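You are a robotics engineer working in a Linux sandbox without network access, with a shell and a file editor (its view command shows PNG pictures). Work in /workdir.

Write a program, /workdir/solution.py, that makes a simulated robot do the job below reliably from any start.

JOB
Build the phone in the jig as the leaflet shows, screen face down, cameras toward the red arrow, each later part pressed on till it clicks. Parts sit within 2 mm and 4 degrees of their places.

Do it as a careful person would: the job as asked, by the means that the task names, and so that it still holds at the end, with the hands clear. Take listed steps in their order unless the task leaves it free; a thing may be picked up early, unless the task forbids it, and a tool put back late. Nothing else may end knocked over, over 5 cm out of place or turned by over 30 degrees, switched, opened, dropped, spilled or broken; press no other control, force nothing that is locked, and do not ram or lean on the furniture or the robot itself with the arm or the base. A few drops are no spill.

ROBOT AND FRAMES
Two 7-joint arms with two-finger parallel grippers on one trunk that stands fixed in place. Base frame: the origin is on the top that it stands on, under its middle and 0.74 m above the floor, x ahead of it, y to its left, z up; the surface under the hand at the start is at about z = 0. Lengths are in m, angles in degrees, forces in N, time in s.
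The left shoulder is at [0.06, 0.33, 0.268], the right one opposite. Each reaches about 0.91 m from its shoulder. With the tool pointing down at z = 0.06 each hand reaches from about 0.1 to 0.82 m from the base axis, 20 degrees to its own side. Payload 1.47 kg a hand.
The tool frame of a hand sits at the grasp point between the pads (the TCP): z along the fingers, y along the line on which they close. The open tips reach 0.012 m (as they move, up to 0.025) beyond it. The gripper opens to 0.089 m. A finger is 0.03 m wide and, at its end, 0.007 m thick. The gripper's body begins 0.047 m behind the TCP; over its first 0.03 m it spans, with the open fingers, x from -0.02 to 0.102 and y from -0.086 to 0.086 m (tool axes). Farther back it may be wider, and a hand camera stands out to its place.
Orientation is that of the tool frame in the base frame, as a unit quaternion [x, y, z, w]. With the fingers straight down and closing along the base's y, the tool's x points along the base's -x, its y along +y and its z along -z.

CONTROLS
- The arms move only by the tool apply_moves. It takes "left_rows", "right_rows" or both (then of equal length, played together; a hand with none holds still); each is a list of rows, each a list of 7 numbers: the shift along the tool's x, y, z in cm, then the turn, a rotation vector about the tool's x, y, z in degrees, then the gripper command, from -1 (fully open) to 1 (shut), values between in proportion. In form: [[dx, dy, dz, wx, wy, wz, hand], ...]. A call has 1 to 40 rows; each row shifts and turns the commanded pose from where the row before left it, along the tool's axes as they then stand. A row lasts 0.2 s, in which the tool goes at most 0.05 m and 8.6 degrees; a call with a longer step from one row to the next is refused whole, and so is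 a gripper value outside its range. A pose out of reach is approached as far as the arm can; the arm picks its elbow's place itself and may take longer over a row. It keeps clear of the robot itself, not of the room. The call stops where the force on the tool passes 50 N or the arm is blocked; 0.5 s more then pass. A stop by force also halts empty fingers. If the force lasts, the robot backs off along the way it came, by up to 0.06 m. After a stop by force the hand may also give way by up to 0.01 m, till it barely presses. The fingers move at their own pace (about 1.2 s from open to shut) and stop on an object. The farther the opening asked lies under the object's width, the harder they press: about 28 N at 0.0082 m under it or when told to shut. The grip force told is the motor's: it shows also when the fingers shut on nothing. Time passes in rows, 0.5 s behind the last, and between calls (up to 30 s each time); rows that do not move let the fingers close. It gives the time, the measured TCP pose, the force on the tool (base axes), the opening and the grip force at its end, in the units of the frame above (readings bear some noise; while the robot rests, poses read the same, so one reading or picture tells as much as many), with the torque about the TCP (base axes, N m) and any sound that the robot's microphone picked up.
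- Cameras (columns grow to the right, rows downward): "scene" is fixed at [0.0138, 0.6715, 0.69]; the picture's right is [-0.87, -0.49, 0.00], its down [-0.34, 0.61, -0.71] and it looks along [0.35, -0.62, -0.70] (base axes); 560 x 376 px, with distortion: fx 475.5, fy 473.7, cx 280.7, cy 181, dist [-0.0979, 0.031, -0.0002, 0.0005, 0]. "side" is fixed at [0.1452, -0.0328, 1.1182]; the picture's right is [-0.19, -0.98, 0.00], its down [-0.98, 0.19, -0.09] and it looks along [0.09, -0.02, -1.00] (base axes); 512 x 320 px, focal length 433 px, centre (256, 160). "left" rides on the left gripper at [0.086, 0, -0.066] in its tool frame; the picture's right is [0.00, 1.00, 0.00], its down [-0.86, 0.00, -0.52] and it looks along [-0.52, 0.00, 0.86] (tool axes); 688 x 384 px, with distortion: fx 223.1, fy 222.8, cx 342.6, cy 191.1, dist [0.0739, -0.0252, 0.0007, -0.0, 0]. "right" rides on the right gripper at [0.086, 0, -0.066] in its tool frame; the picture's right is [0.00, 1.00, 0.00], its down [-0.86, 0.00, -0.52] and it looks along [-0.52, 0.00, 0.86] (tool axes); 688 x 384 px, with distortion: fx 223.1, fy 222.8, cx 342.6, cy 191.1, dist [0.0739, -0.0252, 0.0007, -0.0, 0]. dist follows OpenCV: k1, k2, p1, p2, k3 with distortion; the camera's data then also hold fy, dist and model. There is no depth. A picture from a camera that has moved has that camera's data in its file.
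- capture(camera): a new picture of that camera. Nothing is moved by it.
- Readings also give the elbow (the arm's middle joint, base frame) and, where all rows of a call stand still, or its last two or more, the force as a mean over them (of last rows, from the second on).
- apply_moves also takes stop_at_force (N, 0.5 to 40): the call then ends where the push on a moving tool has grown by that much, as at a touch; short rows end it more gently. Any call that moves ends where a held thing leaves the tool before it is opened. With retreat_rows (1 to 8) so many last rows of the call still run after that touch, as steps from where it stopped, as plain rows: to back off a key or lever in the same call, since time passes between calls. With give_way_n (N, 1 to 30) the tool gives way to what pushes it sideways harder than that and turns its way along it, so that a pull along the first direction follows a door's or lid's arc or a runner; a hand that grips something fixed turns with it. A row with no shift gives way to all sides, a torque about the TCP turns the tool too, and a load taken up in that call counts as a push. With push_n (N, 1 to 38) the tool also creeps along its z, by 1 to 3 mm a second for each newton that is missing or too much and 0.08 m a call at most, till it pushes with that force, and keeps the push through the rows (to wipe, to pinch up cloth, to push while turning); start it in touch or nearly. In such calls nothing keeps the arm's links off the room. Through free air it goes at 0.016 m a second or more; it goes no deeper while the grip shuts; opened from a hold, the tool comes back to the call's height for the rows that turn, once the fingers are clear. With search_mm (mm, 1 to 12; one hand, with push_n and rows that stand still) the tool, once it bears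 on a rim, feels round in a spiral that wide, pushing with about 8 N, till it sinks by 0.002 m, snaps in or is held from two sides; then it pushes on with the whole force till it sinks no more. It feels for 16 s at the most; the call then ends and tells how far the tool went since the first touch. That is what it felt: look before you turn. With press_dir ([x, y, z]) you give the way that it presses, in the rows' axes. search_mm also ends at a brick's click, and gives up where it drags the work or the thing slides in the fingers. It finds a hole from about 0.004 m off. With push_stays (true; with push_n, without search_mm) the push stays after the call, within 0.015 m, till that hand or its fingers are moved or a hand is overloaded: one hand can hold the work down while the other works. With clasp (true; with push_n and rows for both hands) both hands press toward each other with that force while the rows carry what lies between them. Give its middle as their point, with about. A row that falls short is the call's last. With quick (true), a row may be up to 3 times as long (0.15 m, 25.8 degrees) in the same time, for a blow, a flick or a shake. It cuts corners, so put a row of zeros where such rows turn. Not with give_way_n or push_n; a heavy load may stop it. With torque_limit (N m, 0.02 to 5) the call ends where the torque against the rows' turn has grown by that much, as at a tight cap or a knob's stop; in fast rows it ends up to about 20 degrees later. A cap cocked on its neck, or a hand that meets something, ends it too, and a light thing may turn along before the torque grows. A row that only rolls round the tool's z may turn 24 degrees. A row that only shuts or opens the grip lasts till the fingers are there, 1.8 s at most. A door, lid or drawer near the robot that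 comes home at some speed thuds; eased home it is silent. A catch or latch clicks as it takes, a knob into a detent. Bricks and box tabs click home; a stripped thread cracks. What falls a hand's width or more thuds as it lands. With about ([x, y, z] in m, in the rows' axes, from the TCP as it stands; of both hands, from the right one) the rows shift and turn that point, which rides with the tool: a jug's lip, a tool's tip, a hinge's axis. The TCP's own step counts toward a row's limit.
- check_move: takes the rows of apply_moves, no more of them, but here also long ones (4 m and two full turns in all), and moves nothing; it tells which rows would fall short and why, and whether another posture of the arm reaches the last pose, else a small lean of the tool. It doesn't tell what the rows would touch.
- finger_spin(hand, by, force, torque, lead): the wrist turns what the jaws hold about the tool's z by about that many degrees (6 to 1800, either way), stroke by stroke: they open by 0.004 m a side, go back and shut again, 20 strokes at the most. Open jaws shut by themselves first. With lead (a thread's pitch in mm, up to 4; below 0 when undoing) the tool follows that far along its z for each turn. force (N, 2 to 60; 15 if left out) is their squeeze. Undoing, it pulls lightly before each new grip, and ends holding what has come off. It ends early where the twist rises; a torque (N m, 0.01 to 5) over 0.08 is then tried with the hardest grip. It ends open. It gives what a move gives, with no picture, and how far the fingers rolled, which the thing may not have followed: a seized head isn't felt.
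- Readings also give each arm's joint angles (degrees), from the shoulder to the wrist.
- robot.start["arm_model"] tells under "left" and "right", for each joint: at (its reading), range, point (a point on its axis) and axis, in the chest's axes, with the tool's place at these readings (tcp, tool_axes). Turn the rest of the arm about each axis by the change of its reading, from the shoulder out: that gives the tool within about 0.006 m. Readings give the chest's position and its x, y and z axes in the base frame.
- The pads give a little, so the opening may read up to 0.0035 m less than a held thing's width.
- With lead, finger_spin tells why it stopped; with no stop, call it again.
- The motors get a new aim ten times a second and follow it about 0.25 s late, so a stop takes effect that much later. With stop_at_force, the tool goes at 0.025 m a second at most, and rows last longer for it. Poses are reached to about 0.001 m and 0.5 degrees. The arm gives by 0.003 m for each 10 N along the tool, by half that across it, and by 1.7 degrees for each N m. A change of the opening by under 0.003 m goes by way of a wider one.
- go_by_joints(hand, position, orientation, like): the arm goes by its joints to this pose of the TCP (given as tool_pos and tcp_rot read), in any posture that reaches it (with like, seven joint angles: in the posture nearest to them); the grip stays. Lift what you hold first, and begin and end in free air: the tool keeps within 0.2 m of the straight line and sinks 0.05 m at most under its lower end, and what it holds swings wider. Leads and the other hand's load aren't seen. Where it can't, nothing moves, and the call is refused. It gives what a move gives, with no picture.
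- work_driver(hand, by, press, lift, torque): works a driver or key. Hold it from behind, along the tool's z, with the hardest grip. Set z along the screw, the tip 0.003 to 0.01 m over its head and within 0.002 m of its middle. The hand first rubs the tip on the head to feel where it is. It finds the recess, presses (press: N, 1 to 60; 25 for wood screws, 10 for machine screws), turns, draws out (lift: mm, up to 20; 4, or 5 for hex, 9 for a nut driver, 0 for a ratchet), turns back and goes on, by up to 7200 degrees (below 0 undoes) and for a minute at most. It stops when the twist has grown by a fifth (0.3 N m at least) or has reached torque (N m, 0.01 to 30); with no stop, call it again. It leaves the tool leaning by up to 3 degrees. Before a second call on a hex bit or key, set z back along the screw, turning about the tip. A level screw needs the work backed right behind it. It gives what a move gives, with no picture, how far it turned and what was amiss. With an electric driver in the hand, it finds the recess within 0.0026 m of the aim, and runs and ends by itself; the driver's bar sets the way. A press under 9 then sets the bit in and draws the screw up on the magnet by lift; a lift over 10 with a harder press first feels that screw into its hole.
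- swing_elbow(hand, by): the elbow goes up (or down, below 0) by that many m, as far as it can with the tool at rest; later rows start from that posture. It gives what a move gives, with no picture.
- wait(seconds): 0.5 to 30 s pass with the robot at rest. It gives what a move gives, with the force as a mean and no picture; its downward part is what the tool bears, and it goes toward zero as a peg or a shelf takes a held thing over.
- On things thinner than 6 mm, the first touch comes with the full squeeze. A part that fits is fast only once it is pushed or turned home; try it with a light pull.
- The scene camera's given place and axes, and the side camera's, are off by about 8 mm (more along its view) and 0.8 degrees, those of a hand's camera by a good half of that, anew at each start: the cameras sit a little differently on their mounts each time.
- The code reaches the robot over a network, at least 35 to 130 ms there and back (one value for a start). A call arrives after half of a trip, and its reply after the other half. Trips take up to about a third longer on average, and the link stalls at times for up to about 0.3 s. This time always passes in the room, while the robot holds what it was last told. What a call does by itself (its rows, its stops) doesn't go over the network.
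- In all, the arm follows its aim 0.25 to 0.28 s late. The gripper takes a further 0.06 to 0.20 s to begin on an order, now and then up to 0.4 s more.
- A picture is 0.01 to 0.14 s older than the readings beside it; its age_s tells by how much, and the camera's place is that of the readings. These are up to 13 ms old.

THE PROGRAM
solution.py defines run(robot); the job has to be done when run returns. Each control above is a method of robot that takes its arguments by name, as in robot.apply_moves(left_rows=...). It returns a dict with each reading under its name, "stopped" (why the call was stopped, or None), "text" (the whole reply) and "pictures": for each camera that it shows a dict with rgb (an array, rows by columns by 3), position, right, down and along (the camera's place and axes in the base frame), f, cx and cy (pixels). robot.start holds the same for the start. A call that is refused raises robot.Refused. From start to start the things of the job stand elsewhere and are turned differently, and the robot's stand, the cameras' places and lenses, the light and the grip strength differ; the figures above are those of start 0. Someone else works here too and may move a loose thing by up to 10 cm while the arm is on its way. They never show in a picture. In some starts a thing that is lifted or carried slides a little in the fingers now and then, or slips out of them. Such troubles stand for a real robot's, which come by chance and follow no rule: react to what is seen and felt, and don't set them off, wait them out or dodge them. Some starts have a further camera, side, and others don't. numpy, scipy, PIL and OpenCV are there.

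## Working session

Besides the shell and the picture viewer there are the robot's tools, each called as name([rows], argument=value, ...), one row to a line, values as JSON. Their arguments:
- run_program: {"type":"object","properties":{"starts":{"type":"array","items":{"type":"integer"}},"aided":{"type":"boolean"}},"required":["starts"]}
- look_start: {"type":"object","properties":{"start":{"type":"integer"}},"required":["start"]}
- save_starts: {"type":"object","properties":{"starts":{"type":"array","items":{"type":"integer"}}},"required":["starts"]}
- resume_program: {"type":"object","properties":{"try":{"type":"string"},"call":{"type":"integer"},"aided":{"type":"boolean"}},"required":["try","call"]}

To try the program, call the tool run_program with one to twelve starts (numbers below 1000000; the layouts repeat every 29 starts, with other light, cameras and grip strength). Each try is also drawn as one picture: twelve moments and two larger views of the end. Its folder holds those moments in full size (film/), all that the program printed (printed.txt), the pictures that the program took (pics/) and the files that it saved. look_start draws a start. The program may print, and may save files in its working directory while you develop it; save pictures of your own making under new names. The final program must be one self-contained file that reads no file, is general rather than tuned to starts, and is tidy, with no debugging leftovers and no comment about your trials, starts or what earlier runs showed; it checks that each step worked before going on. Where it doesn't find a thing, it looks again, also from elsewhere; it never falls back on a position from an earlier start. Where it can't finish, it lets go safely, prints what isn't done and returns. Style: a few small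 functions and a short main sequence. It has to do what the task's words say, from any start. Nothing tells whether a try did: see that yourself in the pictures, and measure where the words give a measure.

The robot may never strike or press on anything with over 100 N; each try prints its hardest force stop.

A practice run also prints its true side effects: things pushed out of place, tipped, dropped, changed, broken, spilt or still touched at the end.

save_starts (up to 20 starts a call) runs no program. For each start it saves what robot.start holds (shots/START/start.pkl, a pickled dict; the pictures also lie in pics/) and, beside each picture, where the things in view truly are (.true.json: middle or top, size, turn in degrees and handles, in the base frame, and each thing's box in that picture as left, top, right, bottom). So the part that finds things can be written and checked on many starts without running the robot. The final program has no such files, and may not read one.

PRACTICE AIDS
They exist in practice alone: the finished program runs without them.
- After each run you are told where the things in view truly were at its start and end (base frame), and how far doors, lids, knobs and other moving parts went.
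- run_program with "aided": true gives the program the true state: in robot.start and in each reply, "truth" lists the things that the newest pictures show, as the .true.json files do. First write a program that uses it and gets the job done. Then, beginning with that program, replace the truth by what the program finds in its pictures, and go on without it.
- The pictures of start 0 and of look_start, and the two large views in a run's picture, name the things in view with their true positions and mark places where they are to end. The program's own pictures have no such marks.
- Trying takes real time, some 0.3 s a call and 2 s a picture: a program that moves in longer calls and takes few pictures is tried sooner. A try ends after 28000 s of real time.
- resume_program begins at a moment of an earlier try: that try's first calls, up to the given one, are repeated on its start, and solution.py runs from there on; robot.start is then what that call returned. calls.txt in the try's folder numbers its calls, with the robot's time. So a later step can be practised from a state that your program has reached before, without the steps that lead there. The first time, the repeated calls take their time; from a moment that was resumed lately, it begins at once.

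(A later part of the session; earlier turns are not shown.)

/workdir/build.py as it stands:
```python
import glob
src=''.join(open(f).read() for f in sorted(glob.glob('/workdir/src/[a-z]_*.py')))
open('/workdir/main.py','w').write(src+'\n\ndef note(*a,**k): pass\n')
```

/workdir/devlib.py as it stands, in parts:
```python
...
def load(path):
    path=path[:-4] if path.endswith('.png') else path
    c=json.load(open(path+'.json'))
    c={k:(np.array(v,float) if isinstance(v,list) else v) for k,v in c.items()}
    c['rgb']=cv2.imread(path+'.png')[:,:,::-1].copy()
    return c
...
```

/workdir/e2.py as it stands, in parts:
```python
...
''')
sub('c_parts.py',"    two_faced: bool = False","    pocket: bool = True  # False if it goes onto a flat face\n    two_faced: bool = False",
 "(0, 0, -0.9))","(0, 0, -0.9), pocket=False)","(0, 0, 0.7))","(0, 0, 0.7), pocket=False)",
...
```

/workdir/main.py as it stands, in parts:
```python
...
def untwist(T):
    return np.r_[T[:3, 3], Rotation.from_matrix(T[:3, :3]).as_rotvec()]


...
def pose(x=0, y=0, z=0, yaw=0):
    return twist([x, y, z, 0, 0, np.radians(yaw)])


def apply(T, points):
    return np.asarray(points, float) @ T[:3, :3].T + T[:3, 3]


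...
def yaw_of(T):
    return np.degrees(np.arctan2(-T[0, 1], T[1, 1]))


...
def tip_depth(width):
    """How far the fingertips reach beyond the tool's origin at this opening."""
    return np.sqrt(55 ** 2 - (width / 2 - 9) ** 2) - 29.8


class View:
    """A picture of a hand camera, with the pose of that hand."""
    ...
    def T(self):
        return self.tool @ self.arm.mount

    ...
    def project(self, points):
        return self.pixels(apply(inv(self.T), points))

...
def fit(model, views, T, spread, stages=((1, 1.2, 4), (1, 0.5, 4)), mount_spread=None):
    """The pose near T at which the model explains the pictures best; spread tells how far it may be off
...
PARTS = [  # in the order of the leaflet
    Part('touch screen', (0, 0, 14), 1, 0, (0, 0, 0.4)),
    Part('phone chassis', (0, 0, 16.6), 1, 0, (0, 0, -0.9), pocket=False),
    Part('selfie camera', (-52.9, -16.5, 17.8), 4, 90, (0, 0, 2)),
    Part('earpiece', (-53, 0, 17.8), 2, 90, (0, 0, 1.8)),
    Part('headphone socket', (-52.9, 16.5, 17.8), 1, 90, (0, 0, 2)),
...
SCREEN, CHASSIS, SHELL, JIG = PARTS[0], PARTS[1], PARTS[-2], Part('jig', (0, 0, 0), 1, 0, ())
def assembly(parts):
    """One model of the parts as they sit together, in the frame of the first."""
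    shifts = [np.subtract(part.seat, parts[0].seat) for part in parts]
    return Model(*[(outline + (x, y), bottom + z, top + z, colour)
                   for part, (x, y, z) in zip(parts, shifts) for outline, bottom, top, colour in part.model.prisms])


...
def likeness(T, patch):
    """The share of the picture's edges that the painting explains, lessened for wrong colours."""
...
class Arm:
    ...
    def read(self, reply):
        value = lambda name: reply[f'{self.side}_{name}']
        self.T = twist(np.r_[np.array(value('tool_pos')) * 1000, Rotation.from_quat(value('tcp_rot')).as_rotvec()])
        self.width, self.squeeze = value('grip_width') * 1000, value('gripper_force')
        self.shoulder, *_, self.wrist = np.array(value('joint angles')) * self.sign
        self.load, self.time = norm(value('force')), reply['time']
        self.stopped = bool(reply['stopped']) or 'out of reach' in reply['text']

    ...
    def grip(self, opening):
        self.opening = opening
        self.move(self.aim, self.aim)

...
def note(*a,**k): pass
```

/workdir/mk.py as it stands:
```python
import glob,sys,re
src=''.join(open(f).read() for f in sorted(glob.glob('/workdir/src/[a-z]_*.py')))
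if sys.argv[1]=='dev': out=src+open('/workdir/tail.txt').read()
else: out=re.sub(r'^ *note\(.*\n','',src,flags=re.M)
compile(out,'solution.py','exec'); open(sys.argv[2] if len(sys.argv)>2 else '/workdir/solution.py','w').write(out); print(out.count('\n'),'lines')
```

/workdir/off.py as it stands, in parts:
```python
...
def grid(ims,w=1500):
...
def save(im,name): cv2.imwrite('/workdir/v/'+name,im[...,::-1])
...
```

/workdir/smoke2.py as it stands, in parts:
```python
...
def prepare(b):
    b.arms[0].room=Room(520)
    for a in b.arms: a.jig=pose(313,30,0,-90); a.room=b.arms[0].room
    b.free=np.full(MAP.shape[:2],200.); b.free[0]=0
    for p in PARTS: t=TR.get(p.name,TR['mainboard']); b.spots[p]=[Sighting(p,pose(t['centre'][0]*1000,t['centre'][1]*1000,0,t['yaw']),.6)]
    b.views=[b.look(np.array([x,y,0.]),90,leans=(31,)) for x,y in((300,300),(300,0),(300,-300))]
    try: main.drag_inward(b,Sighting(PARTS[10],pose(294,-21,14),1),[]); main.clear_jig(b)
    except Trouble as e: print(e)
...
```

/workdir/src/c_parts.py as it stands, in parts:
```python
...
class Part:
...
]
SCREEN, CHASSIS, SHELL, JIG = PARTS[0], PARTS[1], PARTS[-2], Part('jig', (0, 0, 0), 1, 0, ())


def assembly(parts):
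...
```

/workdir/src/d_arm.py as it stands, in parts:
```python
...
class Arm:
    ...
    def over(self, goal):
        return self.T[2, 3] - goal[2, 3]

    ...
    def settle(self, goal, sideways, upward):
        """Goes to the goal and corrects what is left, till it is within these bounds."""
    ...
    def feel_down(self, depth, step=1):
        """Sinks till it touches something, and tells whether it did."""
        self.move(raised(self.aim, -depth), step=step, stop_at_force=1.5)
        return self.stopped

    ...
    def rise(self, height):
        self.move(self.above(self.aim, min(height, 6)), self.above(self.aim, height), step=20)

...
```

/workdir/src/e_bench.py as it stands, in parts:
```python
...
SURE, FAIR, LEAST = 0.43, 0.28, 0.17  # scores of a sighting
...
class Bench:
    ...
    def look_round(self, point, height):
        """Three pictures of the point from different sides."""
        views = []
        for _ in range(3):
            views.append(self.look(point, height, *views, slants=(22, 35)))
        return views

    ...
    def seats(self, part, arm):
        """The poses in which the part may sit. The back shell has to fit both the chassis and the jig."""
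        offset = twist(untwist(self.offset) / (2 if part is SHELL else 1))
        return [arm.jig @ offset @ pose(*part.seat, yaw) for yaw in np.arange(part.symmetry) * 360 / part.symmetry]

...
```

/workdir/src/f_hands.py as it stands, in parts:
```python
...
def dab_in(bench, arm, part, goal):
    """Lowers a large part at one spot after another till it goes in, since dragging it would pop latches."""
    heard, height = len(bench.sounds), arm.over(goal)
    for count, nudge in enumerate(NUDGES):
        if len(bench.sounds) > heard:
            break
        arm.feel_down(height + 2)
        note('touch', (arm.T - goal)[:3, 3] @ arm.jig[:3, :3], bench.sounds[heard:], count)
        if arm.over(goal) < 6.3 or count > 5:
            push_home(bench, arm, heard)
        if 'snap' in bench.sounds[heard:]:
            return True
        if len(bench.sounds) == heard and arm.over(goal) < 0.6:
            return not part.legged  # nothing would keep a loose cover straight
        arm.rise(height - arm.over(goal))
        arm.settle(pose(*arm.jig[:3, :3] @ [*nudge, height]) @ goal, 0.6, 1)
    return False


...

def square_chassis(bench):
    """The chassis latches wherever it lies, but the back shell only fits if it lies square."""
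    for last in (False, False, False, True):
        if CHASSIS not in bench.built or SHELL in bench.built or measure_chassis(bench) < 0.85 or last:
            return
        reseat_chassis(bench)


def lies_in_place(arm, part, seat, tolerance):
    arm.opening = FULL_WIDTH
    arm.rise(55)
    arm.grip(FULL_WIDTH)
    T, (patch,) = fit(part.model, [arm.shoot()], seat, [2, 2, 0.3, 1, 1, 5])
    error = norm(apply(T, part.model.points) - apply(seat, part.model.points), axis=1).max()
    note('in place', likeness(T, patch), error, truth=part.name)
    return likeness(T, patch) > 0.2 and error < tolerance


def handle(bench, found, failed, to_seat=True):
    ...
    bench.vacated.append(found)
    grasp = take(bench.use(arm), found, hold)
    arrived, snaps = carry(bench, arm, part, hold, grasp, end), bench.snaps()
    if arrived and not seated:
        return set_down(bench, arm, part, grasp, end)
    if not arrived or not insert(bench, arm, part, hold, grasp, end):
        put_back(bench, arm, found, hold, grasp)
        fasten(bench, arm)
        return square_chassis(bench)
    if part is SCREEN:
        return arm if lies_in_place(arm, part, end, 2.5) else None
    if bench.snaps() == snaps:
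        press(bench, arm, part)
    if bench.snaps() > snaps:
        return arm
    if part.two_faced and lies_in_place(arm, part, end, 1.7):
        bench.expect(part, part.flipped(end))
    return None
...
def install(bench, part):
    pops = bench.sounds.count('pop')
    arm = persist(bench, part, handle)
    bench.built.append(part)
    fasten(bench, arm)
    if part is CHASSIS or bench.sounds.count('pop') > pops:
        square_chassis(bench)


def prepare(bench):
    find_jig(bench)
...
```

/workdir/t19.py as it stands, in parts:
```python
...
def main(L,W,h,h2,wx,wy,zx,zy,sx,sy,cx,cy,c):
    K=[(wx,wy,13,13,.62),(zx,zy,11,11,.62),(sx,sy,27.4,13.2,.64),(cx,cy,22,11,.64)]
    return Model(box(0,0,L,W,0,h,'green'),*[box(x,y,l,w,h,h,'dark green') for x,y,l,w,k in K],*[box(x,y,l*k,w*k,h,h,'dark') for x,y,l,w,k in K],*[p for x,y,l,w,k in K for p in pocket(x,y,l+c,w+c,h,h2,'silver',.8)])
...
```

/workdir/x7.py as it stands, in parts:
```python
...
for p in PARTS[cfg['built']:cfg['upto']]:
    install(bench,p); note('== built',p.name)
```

```bash
cd /workdir; export OMP_NUM_THREADS=1 OPENBLAS_NUM_THREADS=1; ls runs/044_start207/film; ls runs/044_start207/pics | tail -4; cat > t80.py <<'E'
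import pickle,sys,glob,re,numpy as np
from main import *
def f(v,n=1): return ' '.join('%6.*f'%(n,x) for x in v)
for arg in sys.argv[1:]:
    run,a0,a1,name=arg.split(':'); run='runs/'+run; part={p.name:p for p in PARTS}[name]
    L=pickle.load(open(run+'/lite.pkl','rb')); b=pickle.load(open(run+'/state_0.pkl','rb')); print(arg)
    for j in range(int(a0),int(a1)+1):
        nm,k,r=L[j]
        if nm!='apply_moves': continue
        h='left' if 'left_rows' in k else 'right'; a=[a for a in b.arms if a.side==h][0]; a.read(r); J=a.jig[:3,:3].T
        F=J@r[h+'_force']; M=J@r[h+'_torque']*1000; P=apply(inv(a.jig),a.T[:3,3])-part.seat; M=M+np.cross(P,F)
        C=apply(inv(a.jig)@a.T,np.array([-15,0,tip_depth(a.width)]))-part.seat-[0,0,part.grip[2]]
        y=J@a.T[:3,1]; 
        print(j,h[0],'p%s'%k.get('push_n','-'),'s%s'%k.get('stop_at_force','-'),'at',f(C),'yaw %.2f roll %.2f'%(np.degrees(np.arctan(-y[0]/y[1])),np.degrees(y[2])),'F',f(F),'M',f(M,0),'w %.1f g %.0f'%(a.width,a.squeeze),''.join(w[0].upper() for w in re.findall('snap|pop|thud',' '.join(re.findall('heard.*',r['text'])))))
E
python t80.py '044_start203:1272:1280:back shell' '044_start203:1355:1362:back shell' '044_start209:863:874:board cover' '044_start207:846:853:board cover' '044_start207:639:652:card reader' '044_start201:833:836:card reader'; sed -n '/def feel_down/,/def rise/p;/def push_down/,/^$/p' src/d_arm.py; grep -n "NUDGES =" src/*.py; grep -n "to press" runs/044_start203/log.txt | tail -32 | head -14
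```

```text
00_0s.png
01_47s.png
02_99s.png
03_158s.png
04_252s.png
05_347s.png
06_536s.png
07_744s.png
08_915s.png
09_1070s.png
10_1320s.png
11_1494s.png
872_right.json
872_right.png
891_right.json
891_right.png
044_start203:1272:1280:back shell
1272 r p- s- at   -1.4   -0.6   13.2 yaw -0.13 roll 0.01 F    0.3    0.4   -0.2 M    -17    -16     -7 w 57.9 g 13 
1273 r p- s- at   -1.3    0.5   12.2 yaw -0.13 roll 0.01 F    0.3   -0.3   -0.1 M     42     13      8 w 57.9 g 14 
1274 r p- s- at   -1.3    0.4   12.1 yaw -0.13 roll 0.01 F   -0.3   -0.2   -0.2 M      8    -61     19 w 57.9 g 13 
1275 r p- s1.5 at   -0.6    0.1    0.8 yaw -0.14 roll 0.09 F    0.2   -0.3   -0.3 M    -11    -22     18 w 57.9 g 13 S
1276 r p2 s- at   -1.3    0.2    2.7 yaw -0.14 roll 0.09 F   -0.2    0.5   -0.4 M    -25     17     -6 w 66.3 g 0 P
1277 r p- s- at   -1.2    0.0    4.1 yaw -0.13 roll 0.01 F   -0.3   -0.4    0.2 M      2    -11     -3 w 66.3 g 0 
1278 r p- s- at   -1.8    0.0    6.1 yaw -0.13 roll 0.01 F   -0.2    0.5    0.5 M    -36    -10     34 w 74.4 g 0 
1279 r p- s- at   -2.2    0.0   18.6 yaw -0.29 roll -0.01 F    0.5    0.7    0.4 M     -1    -21     15 w 74.4 g 0 
044_start203:1355:1362:back shell
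1355 r p- s- at  -37.4   14.0   21.8 yaw -0.23 roll 0.07 F   -0.3    0.0    0.3 M    -26    -15    -16 w 0.0 g 18 
1356 r p- s- at  -37.5   13.9   22.0 yaw -0.20 roll -0.01 F   -0.4   -0.3    0.0 M     36      8     47 w 0.0 g 18 
1357 r p- s- at  -37.6   15.0   10.1 yaw -0.20 roll -0.01 F    0.3    0.2   -0.0 M     12     33      8 w 0.0 g 18 
1358 r p- s- at  -37.5   14.2   10.7 yaw -0.20 roll -0.01 F   -0.3    0.0    0.1 M    -29    -19     14 w 0.0 g 18 
1359 r p- s1.5 at  -37.7   14.4    3.9 yaw -0.20 roll -0.01 F    1.0    0.2    1.4 M     13     48    -12 w 0.0 g 17 
1360 r p3 s- at  -38.0   14.6    3.6 yaw -0.20 roll -0.01 F    0.6   -0.2    3.4 M     27    168    -11 w 0.0 g 17 P
1361 r p5 s- at  -38.3   14.8    3.3 yaw -0.20 roll -0.01 F    1.4   -0.6    5.1 M     77    221      2 w 0.0 g 17 
1362 r p- s- at  -37.9   14.4   19.4 yaw -0.20 roll -0.01 F   -0.3    1.0   -0.2 M    -75    -13    -43 w 0.0 g 19 
044_start209:863:874:board cover
863 r p- s1.5 at   -0.2    0.5    2.0 yaw -0.61 roll 0.15 F   -0.8   -0.6    0.0 M    -11      5     20 w 53.2 g 13 
864 r p3 s- at   -0.5    0.6    1.4 yaw -0.51 roll 0.10 F    0.7   -1.4    4.6 M     25     46     18 w 53.2 g 13 
865 r p5 s- at   -0.5    0.6    1.3 yaw -0.51 roll 0.10 F    0.7   -1.7    4.6 M     74     46     38 w 53.2 g 13 
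866 r p- s- at   -0.3    0.6    4.3 yaw -0.51 roll 0.10 F   -1.9   -0.3   -0.4 M     20     78    -19 w 53.2 g 13 SP
867 r p- s- at   -0.3    0.5    4.3 yaw -0.56 roll 0.25 F   -1.8   -0.4   -0.6 M     -7     41      1 w 53.2 g 12 
868 r p- s- at   -0.1    0.1    6.5 yaw -0.53 roll 0.17 F   -3.1   -0.3   -1.0 M    -10      2     20 w 53.2 g 13 
870 r p- s- at  254.8   83.7   58.1 yaw -72.05 roll 0.10 F    0.1   -0.4    0.1 M     23    -37    -90 w 53.2 g 13 PT
871 r p- s- at  357.5  122.2    4.7 yaw -6.44 roll 6.71 F    0.8   -0.9   -0.6 M    -35    272   -394 w 53.2 g 13 
872 r p- s- at  357.3  121.9   -8.8 yaw -6.44 roll 6.71 F   -0.0   -0.1    0.2 M     37    -52    -36 w 53.2 g 13 
873 r p- s1.5 at  358.1  122.0  -12.5 yaw -6.44 roll 6.71 F   -0.2    0.1   -0.2 M    -37     89     71 w 53.2 g 13 
874 r p- s- at  357.7  122.2  -11.8 yaw -6.44 roll 6.71 F    0.1   -0.7    0.9 M    154   -323   -264 w 57.6 g 0 
044_start207:846:853:board cover
846 r p- s- at   -0.0   -0.5    6.9 yaw -0.14 roll -0.11 F    0.3    0.8   -0.2 M    -18     22    -34 w 53.3 g 12 
847 r p- s- at   -0.8   -0.2    7.0 yaw -0.14 roll -0.11 F    0.5   -1.2    0.8 M     52     -8     12 w 53.3 g 12 
848 r p- s1.5 at   -1.5   -0.0    1.8 yaw -0.14 roll -0.11 F    0.6   -0.4   -0.1 M     52     48     18 w 53.3 g 13 
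849 r p3 s- at   -1.2   -0.1    0.9 yaw -0.12 roll -0.19 F    0.3   -0.5    3.4 M    114     37     -3 w 53.3 g 12 SP
850 r p2 s- at   -1.3    0.1    0.8 yaw -0.12 roll -0.19 F    0.5    0.0   -0.4 M     -0     26    -40 w 61.6 g 0 
851 r p- s- at   -1.3    0.1    3.0 yaw -0.12 roll -0.19 F   -0.5    0.8   -0.3 M    -24      7    -15 w 61.6 g 0 
852 r p- s- at   -1.9    0.1    4.7 yaw -0.12 roll -0.19 F   -0.2   -1.0    0.7 M     39    -10     34 w 69.5 g 0 
853 r p- s- at   -2.1   -0.1   17.2 yaw -0.11 roll -0.27 F   -0.5    0.3   -0.6 M    -22    -27     12 w 69.5 g 0 
044_start207:639:652:card reader
639 l p- s- at   -0.4    0.9    3.3 yaw -0.16 roll 0.06 F    0.4   -1.1   -0.1 M    -23      4    -19 w 10.6 g 12 
640 l p- s- at   -0.5    0.9    3.3 yaw -0.16 roll 0.06 F    0.1    0.3    0.3 M      0     14     30 w 10.6 g 12 
641 l p- s1.5 at    0.0    0.1    1.0 yaw -0.16 roll 0.06 F    1.8   -0.1   -0.4 M     -7     27     10 w 10.6 g 12 S
642 l p2 s- at   -1.1    0.6   -0.1 yaw -0.32 roll 0.02 F    0.1   -0.1   -0.7 M    -37     32     10 w 14.9 g 0 P
643 l p- s- at   -0.9    0.5    2.2 yaw -0.32 roll 0.02 F   -0.4    0.9    0.1 M    -39     27     -1 w 14.9 g 0 
644 l p- s- at   -0.8    0.2    2.1 yaw -0.01 roll 0.11 F   -0.3    0.1   -0.4 M    -13     10     10 w 22.8 g 0 
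645 l p- s- at   -0.2    1.1   14.0 yaw 0.01 roll 0.03 F   -0.5    0.4   -0.1 M     -8    -22    -10 w 22.8 g 0 
647 l p- s- at    0.1   17.8   15.8 yaw 0.51 roll 0.08 F    1.0   -0.3   -0.0 M     14     66    -37 w 0.0 g 17 
648 l p- s- at    0.1   17.7   15.8 yaw 0.43 roll 0.05 F   -0.5    0.0    0.2 M     -7    -53      9 w 0.0 g 17 
649 l p- s- at   -0.4   17.2    4.1 yaw 0.43 roll 0.05 F   -0.2    0.5   -0.2 M     -1      3    -17 w 0.0 g 17 
650 l p- s1.5 at   -0.1   17.0   -0.2 yaw 0.43 roll 0.05 F   -0.9   -0.8    1.4 M      8    -25     36 w 0.0 g 17 
651 l p3 s- at   -0.5   16.8   -1.2 yaw 0.51 roll 0.08 F    0.2   -1.0    3.1 M     61    -20     38 w 0.0 g 15 S
652 l p- s- at   -1.0   17.8   14.1 yaw 0.43 roll 0.05 F    0.4   -0.6    0.8 M     31     29     -6 w 0.0 g 17 
044_start201:833:836:card reader
833 l p- s- at   -1.0   -0.1    3.5 yaw -0.50 roll -0.13 F   -0.0   -0.6    0.6 M     40    -19     -9 w 10.7 g 13 
834 l p- s1.5 at   -0.8   -0.4    0.5 yaw -0.50 roll -0.13 F    1.7   -0.2   -0.3 M     16    -28      1 w 10.7 g 12 S
835 l p2 s- at   -1.2   -0.3    0.2 yaw -0.50 roll -0.13 F    0.1   -0.2    0.5 M      6     24     20 w 14.5 g 0 P
836 l p- s- at   -1.1    0.0    2.3 yaw -0.50 roll -0.13 F   -0.6    1.1    0.8 M    -26      2      8 w 14.5 g 0 
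    def feel_down(self, depth, step=1):
        """Sinks till it touches something, and tells whether it did."""
        self.move(raised(self.aim, -depth), step=step, stop_at_force=1.5)
        return self.stopped

    def push_down(self, force, rows=3, shift=(0, 0), **options):
    def push_down(self, force, rows=3, shift=(0, 0), **options):
        self.move(*[pose(*shift) @ self.aim] * rows, step=2, push_n=force, press_dir=(-self.T[2, :3]).tolist(), **options)
        self.move(*[pose(*shift) @ self.aim] * rows, step=2, push_n=force, press_dir=(-self.T[2, :3]).tolist(), **options)
        self.aim = self.T if 'give_way_n' in options else moved_to(self.aim, self.T[:3, 3])
        self.aim = self.T if 'give_way_n' in options else moved_to(self.aim, self.T[:3, 3])


    def above(self, T, height):
        """The pose raised; close to the arm's base it has to draw back as well."""
        radius, azimuth = self.polar(T)
        return pose(*height * (np.clip((160 - radius) / 40, 0, 0.8) * unit(azimuth) + [0, 0, 1])) @ T

    def rise(self, height):
src/f_hands.py:168:NUDGES = [(0, -0.5), (0, 0.5), (0, 0), (-0.6, 0), (0.6, 0), (0, 0), (0, -1), (0, 1), *product((-0.6, 0.6), repeat=2)]
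282:1279/191 to press back shell
286:1288/191 to press phone chassis
290:1298/191 to press pouch battery
294:1307/191 to press zoom camera
298:1316/191 to press mainboard
302:1325/191 to press chip shield
306:1334/191 to press card reader
310:1344/191 to press board cover
314:1353/191 to press wide camera
318:1362/191 to press speaker cover
322:1372/191 to press port board
326:1380/191 to press vibration motor
330:1389/191 to press loudspeaker
334:1398/191 to press earpiece
```

```bash
cd /workdir; export OMP_NUM_THREADS=1 OPENBLAS_NUM_THREADS=1; cat pics.py; cat t34.py; ls runs/044_start207/pics | grep png | sort -n | tail -32 | tr '\n' ' '; echo; sed -n '/^class View/,/^def /p' src/b_view.py; sed -n '/def shoot/,/^$/p' src/d_arm.py; sed -n '/^def fit/,/^def /p' src/*.py | head -60; sed -n '/def seats/,/^$/p;/def look_round/,/^$/p' src/e_bench.py
```

```text
import pickle,sys,cv2,numpy as np
from off import grid,save
def pic(run,calls):
    f=open(f'/workdir/runs/{run}/rec.pkl','rb'); out=[]
    for i in range(max(calls)+1):
        n,k,r=pickle.load(f)
        if i in calls and r.get('pictures'):
            im=cv2.imdecode(list(r['pictures'].values())[0]['rgb'],1).copy(); cv2.putText(im,'%s %d'%(run[-2:],i),(5,15),0,.5,(255,255,0)); out.append(im)
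    return out
if __name__=='__main__':
    ims=[]
    for a in sys.argv[1:]:
        run,c=a.split(':'); ims+=pic(run,[int(x) for x in c.split(',')])
    save(grid(ims,1400),'a.png')
import rec,glob,re,numpy as np,pickle,collections
# compact copies of the records, without pictures
for run in sorted(glob.glob('runs/044_*')):
    f=open(run+'/rec.pkl','rb'); out=[]
    while len(out)<4000:
        try: n,k,r=pickle.load(f)
        except Exception: break
        r={a:b for a,b in r.items() if a not in('pictures','arm_model')}; r['text']='\n'.join(l for l in r['text'].split('\n') if not re.match(r'(time|left_|right_|chest|left joints|right joints)',l)); out.append((n,k,r))
    pickle.dump(out,open(run+'/lite.pkl','wb'))
578_left.png 590_left.png 605_left.png 608_left.png 617_right.png 634_right.png 648_left.png 655_left.png 660_left.png 678_left.png 707_right.png 710_right.png 713_right.png 721_left.png 724_left.png 730_left.png 746_left.png 749_left.png 754_left.png 763_left.png 790_right.png 793_right.png 798_right.png 811_right.png 830_right.png 833_right.png 839_right.png 854_right.png 864_right.png 867_right.png 872_right.png 891_right.png 
class View:
    """A picture of a hand camera, with the pose of that hand."""

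    def __init__(self, picture, arm):
        self.rgb, self.arm, self.width, self.tool = picture['rgb'], arm, arm.width, arm.T.copy()
        axes = Rotation.from_matrix(np.array([picture['right'], picture['down'], picture['along']]).T)
        self.tool[:3, :3] = axes.as_matrix() @ CAMERA[:3, :3].T  # read more finely than the tool's own axes
        self.focal = np.array([picture['f'], picture.get('fy', picture['f'])])
        self.centre = np.array([picture['cx'], picture['cy']])
        self.dist = np.array(picture.get('dist', np.zeros(5)), float)

    @property
    def T(self):
        return self.tool @ self.arm.mount

    def pixels(self, points):
        """Where points, given in the camera's frame, show."""
        x, y = (np.clip(points[..., i] / np.maximum(points[..., 2], 1), -1.9, 1.9) for i in (0, 1))
        r2, (k1, k2, p1, p2, k3) = np.minimum(x * x + y * y, 3.6), self.dist
        k = 1 + r2 * (k1 + r2 * (k2 + r2 * k3))
        u, v = x * k + 2 * p1 * x * y + p2 * (r2 + 2 * x * x), y * k + p1 * (r2 + 2 * y * y) + 2 * p2 * x * y
        return np.stack([u, v], -1) * self.focal + self.centre

    def project(self, points):
        return self.pixels(apply(inv(self.T), points))

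    def rays(self, pixels):
        matrix = np.vstack([np.c_[np.diag(self.focal), self.centre], [0, 0, 1]])
        flat = cv2.undistortPoints(np.array(pixels, float).reshape(-1, 1, 2), matrix, self.dist)[:, 0]
        return np.c_[flat, np.ones(len(flat))]

    def sight(self, point):
        return (self.T[:3, 3] - point) / norm(self.T[:3, 3] - point)

    @lru_cache(maxsize=6)
    def unhidden(self):
        """1 where the fingers are not in the way."""
        mask, gap = np.ones(self.rgb.shape[:2], np.float32), self.width / 2
        for side in (1, -1):
            for ys, zs in (((gap - 0.5, gap + 13), (-35, 0.5)), ((max(gap - 25, 0), gap + 30), (-70, -40))):
                corners = [(x, side * y, tip_depth(self.width) + z) for x, y, z in product((-16, 16), ys, zs)]
                hull = cv2.convexHull(self.pixels(apply(inv(self.arm.mount), corners)).round().astype(np.int32))
                cv2.fillConvexPoly(mask, hull, 0)
        return mask

    @lru_cache(maxsize=4)
    def light(self):
        """What white looks like at each pixel: the camera's cast times the brightness round about."""
        small = [cv2.resize(np.float32(image), None, fx=1 / 8, fy=1 / 8, interpolation=cv2.INTER_AREA)
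                 for image in ((self.rgb / self.arm.cast).max(2) * self.unhidden(), self.unhidden())]
        level = blur(small[0], 4.5) / (blur(small[1], 4.5) + 1e-6) + 1
        return cv2.resize(level, self.rgb.shape[1::-1])[..., None] * np.float32(self.arm.cast)

    @lru_cache(maxsize=6)
    def relit(self, grain):
        """The picture in per cent of the light round about, with no detail finer than the grain."""
        return blur(self.rgb / self.light() * 100, max(0.3, 0.45 * grain * self.focal[0] / self.T[2, 3]))

    def sample(self, points, grain):
        """The colours at a grid of points, and which of them are in sight."""
        pixels = np.float32(self.project(points))
        return (cv2.remap(self.relit(grain), pixels, None, cv2.INTER_LINEAR),
                cv2.erode(cv2.remap(self.unhidden(), pixels, None, cv2.INTER_NEAREST), np.ones((5, 5))))

    @lru_cache(maxsize=6)
    def blue(self, purity):
        """The pixels that show the blue table, with a rim that does not. A higher purity rules out teal."""
        r, g, b = cv2.split(cv2.blur(self.rgb, (3, 3)) / self.arm.cast)
        return np.pad(cv2.morphologyEx(np.uint8((b > 1.4 * r + 10) & (b > purity * g)), cv2.MORPH_OPEN, np.ones((7, 7))), 1) > 0

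    def sees_table(self, points, purity=1):
        """Which points stand before the table, and so in free air."""
        u, v = np.clip(np.round(self.project(points)) + 1, 0, np.add(self.rgb.shape[1::-1], 1)).astype(int).T
        return self.blue(purity)[v, u]


# ---------------------------------------------------------------- painted models

def box(x, y, length, width, bottom, top, colour, radius=0):
    def shoot(self):
        return View(self.call('capture', camera=self.side)['pictures'][self.side], self)

def fit(model, views, T, spread, stages=((1, 1.2, 4), (1, 0.5, 4)), mount_spread=None):
    """The pose near T at which the model explains the pictures best; spread tells how far it may be off
    along and about its own axes. With mount_spread the camera's place on the hand is fitted as well."""
    arm, guess, nominal = views[0].arm, T, views[0].arm.mount
    stiffness = 1 / (np.r_[spread, mount_spread or [1e-4] * 6] * np.tile(np.repeat([1, np.pi / 180], 3), 2)) ** 2
    for coarse, soft, rounds in stages:
        patches = [Patch(model, view, T, coarse, soft) for view in views]
        for _ in range(rounds):
            H, g = np.diag(stiffness), -stiffness * np.r_[untwist(inv(guess) @ T), untwist(inv(nominal) @ arm.mount)]
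            for patch in patches:
                own, pull = patch.equations(T)
                link = np.hstack([np.eye(6), -adjoint(inv(T) @ patch.view.T)])
                H, g = H + link.T @ own @ link, g + link.T @ pull
            change = solve(H, g)
            T = T @ twist(change[:6])
            if mount_spread:
                arm.mount = arm.mount @ twist(change[6:])
    return T, patches

# ---------------------------------------------------------------- the parts

CORNERS = list(product((1, -1), (1, -1)))
JIG_MODEL = Model(box(0, 0, 175.4, 95.5, 0, 5.9, 'slate', 6), (np.array([(-70.5, 0), (-85.1, 11), (-85.1, -11)]), 5.9, 5.9, 'red'),
            box(0, 0, 133.1, 67.4, 5.9, 14, 'cream'), *[disc(a * 77.8, b * 37.8, 5.8, 5.9, 7, 'silver') for a, b in CORNERS],
            *[box(a * 64.2, b * 23.3, 3.9, 19.8, 14, 18.3, 'cream stop') for a, b in CORNERS],
            *[box(a * 56.3, b * 31.3, 19.8, 3.9, 14, 18.3, 'cream stop') for a, b in CORNERS])


def rim(x, y, length, width, bottom, top, colour):
def fitting_seats(bench, arm, part, hold):
    """The poses in which the part can go into the phone with this hold."""
    if hold.lean > 50 or hold.frame[2, 2] < 0.9 or norm(hold.frame[:3, 3] - part.grip) > 0.1:
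        return []
    return [seat for seat in bench.seats(part, arm) if abs(wrap(2 * (yaw_of(inv(arm.jig) @ seat @ hold.frame) - part.across))) < 10]


def starts(bench, found, others, failed, to_seat):
    def look_round(self, point, height):
        """Three pictures of the point from different sides."""
        views = []
        for _ in range(3):
            views.append(self.look(point, height, *views, slants=(22, 35)))
        return views

    def seats(self, part, arm):
        """The poses in which the part may sit. The back shell has to fit both the chassis and the jig."""
        offset = twist(untwist(self.offset) / (2 if part is SHELL else 1))
        return [arm.jig @ offset @ pose(*part.seat, yaw) for yaw in np.arange(part.symmetry) * 360 / part.symmetry]
```

```bash
cd /workdir; export OMP_NUM_THREADS=1 OPENBLAS_NUM_THREADS=1; nproc; cat > t81.py <<'E'
# pose of mainboard & cameras relative to the jig in the last pictures before the board cover
import pickle,sys,glob,re,cv2,numpy as np
from main import *
from off import grid,save
from multiprocessing import Pool
def f(v,n=1): return ' '.join('%5.*f'%(n,x) for x in v)
P={p.name:p for p in PARTS}
def job(run):
    log=open(run+'/log.txt').read().split('\n'); out=[]; ims=[]
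    calls=[int(l.split('/')[0]) for l in log if ' chassis [' in l]
    built=[(int(l.split('/')[0]),l.split('== built ')[1].split(' cpu')[0]) for l in log if '== built' in l]
    mb=[c for c,n in built if n=='mainboard'][0]; bc=([c for c,n in built if n=='board cover']+[870])[0]
    calls=[c for c in calls if mb<c<bc]
    if not calls: return [],[]
    b=pickle.load(open(run+'/state_0.pkl','rb')); fh=open(run+'/rec.pkl','rb'); views=[]
    for i in range(max(calls)+1):
        n,k,r=pickle.load(fh)
        if n=='capture' and k['camera'] in('left','right'):
            a=[a for a in b.arms if a.side==k['camera']][0]; a.read(r); p=dict(r['pictures'][k['camera']]); 
            if i>mb: p['rgb']=cv2.imdecode(p['rgb'],1); views.append(View(p,a))
        if i in calls:
            vs=[v for v in views[-3:] if v.arm is views[-3].arm]; a=vs[0].arm
            names=[n for c,n in built if c<=i]
            base=[P[n] for n in names[1:8]]; board=[P[n] for n in names[8:13]]
            s=a.jig@pose(*CHASSIS.seat); C,_=fit(assembly([P[n] for n in names[1:]]),vs,s,[2,2,.1,.1,.1,3]); F=C@inv(pose(*CHASSIS.seat))
            line='%s %d '%(run[-3:],i)
            for nm,m,pt,sp in [('board',assembly(board),board[0],[2,2,1,2,2,3])]+[(q.name[:4],q.model,q,[2,2,.1,.1,.1,3]) for q in board[1:3]]:
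                s=F@pose(*pt.seat); T,pa=fit(m,vs,s,sp); d=untwist(inv(s)@T)
                line+=' | %s %s r %s %.2f'%(nm,f(d[:3] if nm=='board' else d[:2]),f(np.degrees(d[3:] if nm=='board' else d[5:])),np.mean([likeness(T,x) for x in pa]))
            out.append(line)
            v=vs[0]; u=v.project(apply(F,np.array([[-29.,0,20]])))[0].astype(int)
            im=np.pad(v.rgb,((100,100),(100,100),(0,0)))[u[1]+20:u[1]+180,u[0]+20:u[0]+180]; im=cv2.resize(im,None,fx=2.8,fy=2.8,interpolation=cv2.INTER_CUBIC); cv2.putText(im,line[:9],(5,15),0,.6,(255,255,0)); ims.append(im)
    return out,ims
if __name__=='__main__':
    R=Pool(6).map(job,sorted(glob.glob('runs/044_*')))
    for o,_ in R:
        for l in o: print(l)
    save(grid([i for _,ims in R for i in ims[-1:]],1400),'a.png')
E
timeout 200 python t81.py
```

```text
1multiprocessing.pool.RemoteTraceback: 
"""
Traceback (most recent call last):
  File "/workdir/t81.py", line 19, in job
    a=[a for a in b.arms if a.side==k['camera']][0]; a.read(r); p=dict(r['pictures'][k['camera']]);
                                                     ~~~~~~^^^
  File "/workdir/main.py", line 728, in read
    self.T = twist(np.r_[np.array(value('tool_pos')) * 1000, Rotation.from_quat(value('tcp_rot')).as_rotvec()])
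                                  ~~~~~^^^^^^^^^^^^
  File "/workdir/main.py", line 727, in <lambda>
    value = lambda name: reply[f'{self.side}_{name}']
                         ~~~~~^^^^^^^^^^^^^^^^^^^^^^^
KeyError: 'left_tool_pos'
"""

The above exception was the direct cause of the following exception:

Traceback (most recent call last):
  File "/workdir/t81.py", line 35, in <module>
    R=Pool(6).map(job,sorted(glob.glob('runs/044_*')))
KeyError: 'left_tool_pos'
```

```bash
cd /workdir; export OMP_NUM_THREADS=1 OPENBLAS_NUM_THREADS=1; python - <<'E'
s=open('t81.py').read()
s=s.replace("        if n=='capture' and","        for a in b.arms:\n            if a.side+'_tool_pos' in r: a.read(r)\n        if n=='capture' and").replace("; a.read(r); p=","; p=").replace("R=Pool(6).map(job,sorted(glob.glob('runs/044_*')))","R=list(map(job,sorted(glob.glob('runs/044_*'))))")
open('t81.py','w').write(s)
E
timeout 120 python t81.py
```

```text
Traceback (most recent call last):
  File "/workdir/t81.py", line 37, in <module>
    R=list(map(job,sorted(glob.glob('runs/044_*'))))
  File "/workdir/t81.py", line 34, in job
    im=np.pad(v.rgb,((100,100),(100,100),(0,0)))[u[1]+20:u[1]+180,u[0]+20:u[0]+180]; im=cv2.resize(im,None,fx=2.8,fy=2.8,interpolation=cv2.INTER_CUBIC); cv2.putText(im,line[:9],(5,15),0,.6,(255,255,0)); ims.append(im)
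                                                                                        ~~~~~~~~~~^^^^^^^^^^^^^^^^^^^^^^^^^^^^^^^^^^^^^^^^^^^^^^^^^^^^^
cv2.error: OpenCV(4.12.0) /io/opencv/modules/imgproc/src/resize.cpp:4208: error: (-215:Assertion failed) !ssize.empty() in function 'resize'
```

```bash
cd /workdir; export OMP_NUM_THREADS=1 OPENBLAS_NUM_THREADS=1; python - <<'E'
import pickle
L=pickle.load(open('runs/044_start207/lite.pkl','rb'))
for i in range(652,665): print(i,L[i][0],L[i][1].get('camera'),[k for k in L[i][2] if 'pos' in k])
s=open('t81.py').read()
s=s.replace("            out.append(line)\n","            print(line,flush=True)\n").replace("u=v.project(apply(F,np.array([[-29.,0,20]])))[0].astype(int)","u=np.clip(v.project(apply(F,np.array([[-29.,0,20]])))[0].astype(int),0,[680,380])")
open('t81.py','w').write(s)
E
timeout 120 python t81.py
```

```text
652 apply_moves None ['left_tool_pos', 'right_tool_pos', 'chest position']
653 check_move None []
654 apply_moves None ['left_tool_pos', 'right_tool_pos', 'chest position']
655 check_move None []
656 apply_moves None ['left_tool_pos', 'right_tool_pos', 'chest position']
657 capture right []
658 check_move None []
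659 apply_moves None ['left_tool_pos', 'right_tool_pos', 'chest position']
660 capture right []
661 check_move None []
662 apply_moves None ['left_tool_pos', 'right_tool_pos', 'chest position']
663 capture right []
664 check_move None []
200 1221  | board   0.0   0.2  -0.6 r   0.7  -1.7   0.1 0.56 | zoom  -0.2   0.2 r  -0.1 0.65
200 1502  | board  -0.3   0.0  -0.3 r  -0.6   1.3   0.4 0.67 | zoom  -0.2   0.1 r   0.4 0.54 | wide  -0.3   0.0 r   0.1 0.74
201 854  | board  -0.3  -0.3  -0.1 r   0.2  -0.2  -0.6 0.53 | zoom  -0.2  -0.2 r   0.7 0.58 | wide  -0.4  -0.3 r  -0.5 0.42
205 610  | board   0.2  -0.2   0.5 r  -1.6   0.8   0.4 0.49 | zoom   0.1   0.2 r   0.7 0.59
205 817  | board  -0.2  -0.3  -0.2 r  -1.5   1.6   0.4 0.65 | zoom  -0.2  -0.3 r   1.3 0.56 | wide  -0.2  -0.2 r  -1.4 0.73
206 605  | board  -0.3  -0.2   0.9 r   0.1   0.4  -2.9 0.61 | zoom   0.5  -0.7 r  -2.6 0.63
206 712  | board  -0.2   0.0  -0.0 r   0.3   0.5  -2.5 0.58 | zoom   0.6  -0.5 r  -2.4 0.63 | wide   0.6   0.2 r   0.2 0.78
206 1063  | board  -0.2  -0.2   0.1 r  -1.0   0.2  -2.3 0.64 | zoom   0.6  -0.5 r  -2.3 0.66 | wide   0.5   0.2 r   0.1 0.79
207 663  | board  -0.2  -0.1   0.2 r  -0.4   1.0  -1.7 0.64 | zoom   0.3  -0.4 r  -2.1 0.55 | wide   0.4   0.1 r  -2.4 0.74
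209 666  | board   0.1   0.2  -0.2 r   0.4  -0.3   2.0 0.53 | zoom  -0.4   0.5 r   1.6 0.63 | wide  -0.6  -0.2 r   2.0 0.62
209 706  | board  -0.2   0.2  -0.1 r  -0.2   0.3   2.0 0.58 | zoom  -0.8   0.7 r   1.9 0.65 | wide  -0.9   0.1 r   1.6 0.67
```

```bash
cd /workdir; export OMP_NUM_THREADS=1 OPENBLAS_NUM_THREADS=1; cp -r src src_bak_044; python - <<'E'
def sub(f,a,b):
    s=open('src/'+f).read(); assert s.count(a)==1,(f,a,s.count(a)); open('src/'+f,'w').write(s.replace(a,b))
sub('c_parts.py',"Part('jig', (0, 0, 0), 1, 0, ())\n","Part('jig', (0, 0, 0), 1, 0, ())\nBOARD, ON_BOARD, BOARD_COVER = PARTS[8], PARTS[9:13], PARTS[-3]\n")
sub('e_bench.py',"(2 if part is SHELL else 1))\n","""(2 if part is SHELL else 1))
        if part in ON_BOARD:
            offset = offset @ pose(*BOARD.seat, self.skew) @ inv(pose(*BOARD.seat))
        if part is BOARD_COVER:  # its window goes over the cameras
            offset = offset @ pose(x=-0.3 * self.skew)
""")
sub('f_hands.py',"""        if len(bench.sounds) > heard:
            break
        arm.feel_down(height + 2)
""","""        arm.feel_down(height + 2)
""")
sub('f_hands.py',"""        if len(bench.sounds) == heard and arm.over(goal) < 0.6:
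            return not part.legged  # nothing would keep a loose cover straight
        arm.rise(height - arm.over(goal))
        arm.settle(pose(*arm.jig[:3, :3] @ [*nudge, height]) @ goal, 0.6, 1)
    return False
""","""        down = len(bench.sounds) == heard and arm.over(goal) < 0.6
        if down and not part.legged:  # nothing would keep a loose cover straight
            return True
        arm.rise(height - arm.over(goal))
        if 'snap' in bench.sounds[heard:]:
            arm.feel_down(height + 2)
            return True
        if down or len(bench.sounds) > heard:
            break
        arm.settle(pose(*arm.jig[:3, :3] @ [*nudge, height]) @ goal, 0.6, 1)
    return False
""")
sub('f_hands.py',"def lies_in_place(",'''def measure_board(bench):
    """Finds how far the mainboard is turned in its bay, since the parts on it have to go by that."""
    if BOARD in bench.built and BOARD_COVER not in bench.built:
        views = bench.look_round(apply(bench.arms[0].jig, BOARD.seat), 45)
        arm, model = views[0].arm, assembly([part for part in (BOARD, *ON_BOARD) if part in bench.built])
        seat = bench.seats(BOARD, arm)[0]
        T, patches = fit(model, [view for view in views if view.arm is arm], seat, [2, 2, 1, 2, 2, 3])
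        note('board', (inv(seat) @ T)[:3, 3], yaw_of(inv(seat) @ T), [likeness(T, patch) for patch in patches], arm.side)
        if np.mean([likeness(T, patch) for patch in patches]) > LEAST:
            bench.skew = np.clip(yaw_of(inv(seat) @ T), -2, 2)


def lies_in_place(''')
sub('f_hands.py',"        return square_chassis(bench)\n","        square_chassis(bench)\n        return measure_board(bench)\n")
sub('f_hands.py',"""    if part is CHASSIS or bench.sounds.count('pop') > pops:
        square_chassis(bench)
""","""    if part is CHASSIS or bench.sounds.count('pop') > pops:
        square_chassis(bench)
    if part is BOARD or bench.sounds.count('pop') > pops:
        measure_board(bench)
""")
E
grep -n "self.offset" src/e_bench.py | head -2; grep -n "TIME_LIMIT" src/*.py mk.py; sed -n '/def read/,/^$/p;/    def move/,/^$/p' src/d_arm.py
cat > t82.py <<'E'
import pickle,glob,re,numpy as np
rows=[]
for run in sorted(glob.glob('runs/044_*')+glob.glob('runs/034_*')):
    L=pickle.load(open(run+'/lite.pkl','rb'))
    for j,(n,k,r) in enumerate(L):
        if 'give_way_n' in k:
            h='left' if 'left_rows' in k else 'right'; p=L[j-1][2]
            if h+'_force' not in p: continue
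            F=np.array(p[h+'_force']); rows.append((np.hypot(*F[:2]),F[2],p[h+'_grip_width']*1000,'push_n' in L[j-1][1],'pop' in ' '.join(re.findall('heard.*',r['text']))))
R=np.array(rows,float)
for lo,hi in((0,.8),(.8,1.2),(1.2,1.6),(1.6,2),(2,9)):
    for pu in (0,1):
        m=(R[:,0]>=lo)&(R[:,0]<hi)&(R[:,3]==pu); print(lo,hi,'after push' if pu else 'after touch',m.sum(),int(R[m,4].sum()))
print(R[R[:,4]>0].round(1))
E
timeout 60 python t82.py
```

```text
18:        self.offset = pose()  # how far the chassis lies from its place in the jig
52:        offset = twist(untwist(self.offset) / (2 if part is SHELL else 1))
src/f_hands.py:166:TIME_LIMIT = 4200  # seconds
src/f_hands.py:495:        if max(arm.time for arm in bench.arms) > TIME_LIMIT:
    def read(self, reply):
        value = lambda name: reply[f'{self.side}_{name}']
        self.T = twist(np.r_[np.array(value('tool_pos')) * 1000, Rotation.from_quat(value('tcp_rot')).as_rotvec()])
        self.width, self.squeeze = value('grip_width') * 1000, value('gripper_force')
        self.shoulder, *_, self.wrist = np.array(value('joint angles')) * self.sign
        self.load, self.time = norm(value('force')), reply['time']
        self.stopped = bool(reply['stopped']) or 'out of reach' in reply['text']

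    def move(self, *poses, step=45, **options):
        rows, self.aim = self.rows(poses, step)
        for k in range(0, len(rows), 40):
            reply = self.call('apply_moves', **{f'{self.side}_rows': rows[k:k + 40]}, **options)
            self.read(reply)
            if self.stopped or 'commanded pose' in reply['text']:
                self.aim = moved_to(self.aim, self.T[:3, 3]) if "row's line" in reply['text'] else self.T
                return

0 0.8 after touch 96 1
0 0.8 after push 35 0
0.8 1.2 after touch 67 1
0.8 1.2 after push 33 0
1.2 1.6 after touch 37 1
1.2 1.6 after push 34 0
1.6 2 after touch 19 4
1.6 2 after push 15 0
2 9 after touch 25 0
2 9 after push 43 3
[[ 0.9  0.  12.4  0.   1. ]
 [ 1.7 -0.4 11.   0.   1. ]
 [ 3.   3.2 48.1  1.   1. ]
 [ 1.9 -1.6 11.1  0.   1. ]
 [ 3.2  1.2 10.3  1.   1. ]
 [ 2.3  5.8 48.1  1.   1. ]
 [ 1.7 -0.3 10.7  0.   1. ]
 [ 0.4 -0.3 57.9  0.   1. ]
 [ 1.8 -0.4 10.6  0.   1. ]
 [ 1.4 -0.4 12.6  0.   1. ]]
```

```bash
cd /workdir; export OMP_NUM_THREADS=1 OPENBLAS_NUM_THREADS=1; sed -i 's/^\(        self.offset = pose()  # how far the chassis lies from its place in the jig\)$/\1\n        self.skew = 0  # how far the mainboard is turned in the chassis/' src/e_bench.py; sed -i 's/^TIME_LIMIT = 4200/TIME_LIMIT = 3400/' src/f_hands.py; cat mk.py; sed -i 's/4200/3400/' mk.py; python build.py; timeout 40 python smoke2.py 1 2>&1 | tail -3 | cut -c1-200; python mk.py final; wc solution.py; grep -n "note\|pickle\|open(\|print(" solution.py; python -m pyflakes solution.py 2>&1 | head; cat > t83.py <<'E'
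import ast,builtins,re
s=open('solution.py').read(); t=ast.parse(s)
for fn in ast.walk(t):
    if isinstance(fn,ast.FunctionDef):
        st={n.id for n in ast.walk(fn) if isinstance(n,ast.Name) and isinstance(n.ctx,ast.Store)}|{a.arg for a in fn.args.args}
        ld={n.id for n in ast.walk(fn) if isinstance(n,ast.Name) and isinstance(n.ctx,ast.Load)}
        if st-ld-{'_','self'}: print('unused',fn.name,st-ld-{'_','self'})
        if len(re.findall(r'\b'+fn.name+r'\b',s))<2: print('never called',fn.name)
for n in t.body:
    for x in ast.walk(n) if isinstance(n,(ast.Assign,ast.Import,ast.ImportFrom)) else []:
        nm=x.id if isinstance(x,ast.Name) and isinstance(x.ctx,ast.Store) else (x.asname or x.name) if isinstance(x,ast.alias) else None
        if nm and len(re.findall(r'\b'+nm+r'\b',s))<2: print('unused global',nm)
for a in set(re.findall(r'self\.(\w+)',s)):
    if len(re.findall(r'\.'+a+r'\b',s))<2 and len(re.findall(r'\b'+a+r'\b',s))<2: print('attr',a)
E
python t83.py; cat > t84.py <<'E'
import pickle,cv2,numpy as np,main
from main import *
run='runs/044_start209'; b=pickle.load(open(run+'/state_0.pkl','rb')); fh=open(run+'/rec.pkl','rb'); views=[]
for i in range(707):
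    n,k,r=pickle.load(fh)
    for a in b.arms:
        if a.side+'_tool_pos' in r: a.read(r)
    if n=='capture' and i>690:
        p=dict(r['pictures'][k['camera']]); p['rgb']=cv2.imdecode(p['rgb'],1); views.append(View(p,[a for a in b.arms if a.side==k['camera']][0]))
b.built=PARTS[:12]; b.skew=0; b.look_round=lambda *a:views[-3:]; main.note=lambda *a,**k:print(*a)
measure_board(b); print(b.skew)
for p in PARTS[8:17]: s=inv(b.arms[0].jig)@b.seats(p,b.arms[0])[0]; print(p.name,(s[:3,3]-p.seat).round(2),round(yaw_of(s),1))
E
timeout 60 python t84.py
```

```text
import glob,sys,re
src=''.join(open(f).read() for f in sorted(glob.glob('/workdir/src/[a-z]_*.py')))
if sys.argv[1]=='dev': out=src+open('/workdir/tail.txt').read()
else: out=re.sub(r'^ *note\(.*\n','',src,flags=re.M)
compile(out,'solution.py','exec'); open(sys.argv[2] if len(sys.argv)>2 else '/workdir/solution.py','w').write(out); print(out.count('\n'),'lines')
{'straightened': 70, 'press': 14, 'dragged': 1, 'examined': 52, 'plan': 24, 'before grip': 21, 'gripped': 16, 'in hand': 15, 'touch': 15, 'in place': 1, 'push': 21, 'to press': 13, 'pressed': 22, 'gav
1743 lines
 1743 11199 87401 solution.py
949:    def is_open(self, points):
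1038:    """Takes pictures till the whole table within reach is seen, and notes where the parts may lie."""
1041:              & (np.abs(points[:, 1] - 40) < 580) & bench.is_open(points)).reshape(MAP.shape[:2])
1063:        spots = [spot for spot in distinct(seen[part]) if bench.is_open(spot.centre[None])[0]]
1123:    changed[changed] = bench.is_open(grid[changed])
1740:        print(f'Stopped: {trouble}. Not built in:', ', '.join(part.name for part in PARTS if part not in bench.built) or 'nothing')
python3.13: No module named pyflakes
never called run
never called __post_init__
board [0.06467347 0.29362948 0.33030969] 1.977632951463918 [np.float64(0.6191618592815975), np.float64(0.5023327815059871), np.float64(0.6142575723345081)] left
1.977632951463918
mainboard [ 0.  0. -0.] -0.0
zoom camera [-0.52  0.28 -0.  ] 2.0
wide camera [-0.51 -0.27  0.  ] 2.0
card reader [0.57 0.01 0.  ] 2.0
chip shield [ 0.06  0.   -0.  ] 2.0
pouch battery [-0.  0. -0.] -0.0
speaker cover [ 0.  0. -0.] -0.0
board cover [-0.59  0.   -0.  ] -0.0
back shell [ 0.  0. -0.] -0.0
```

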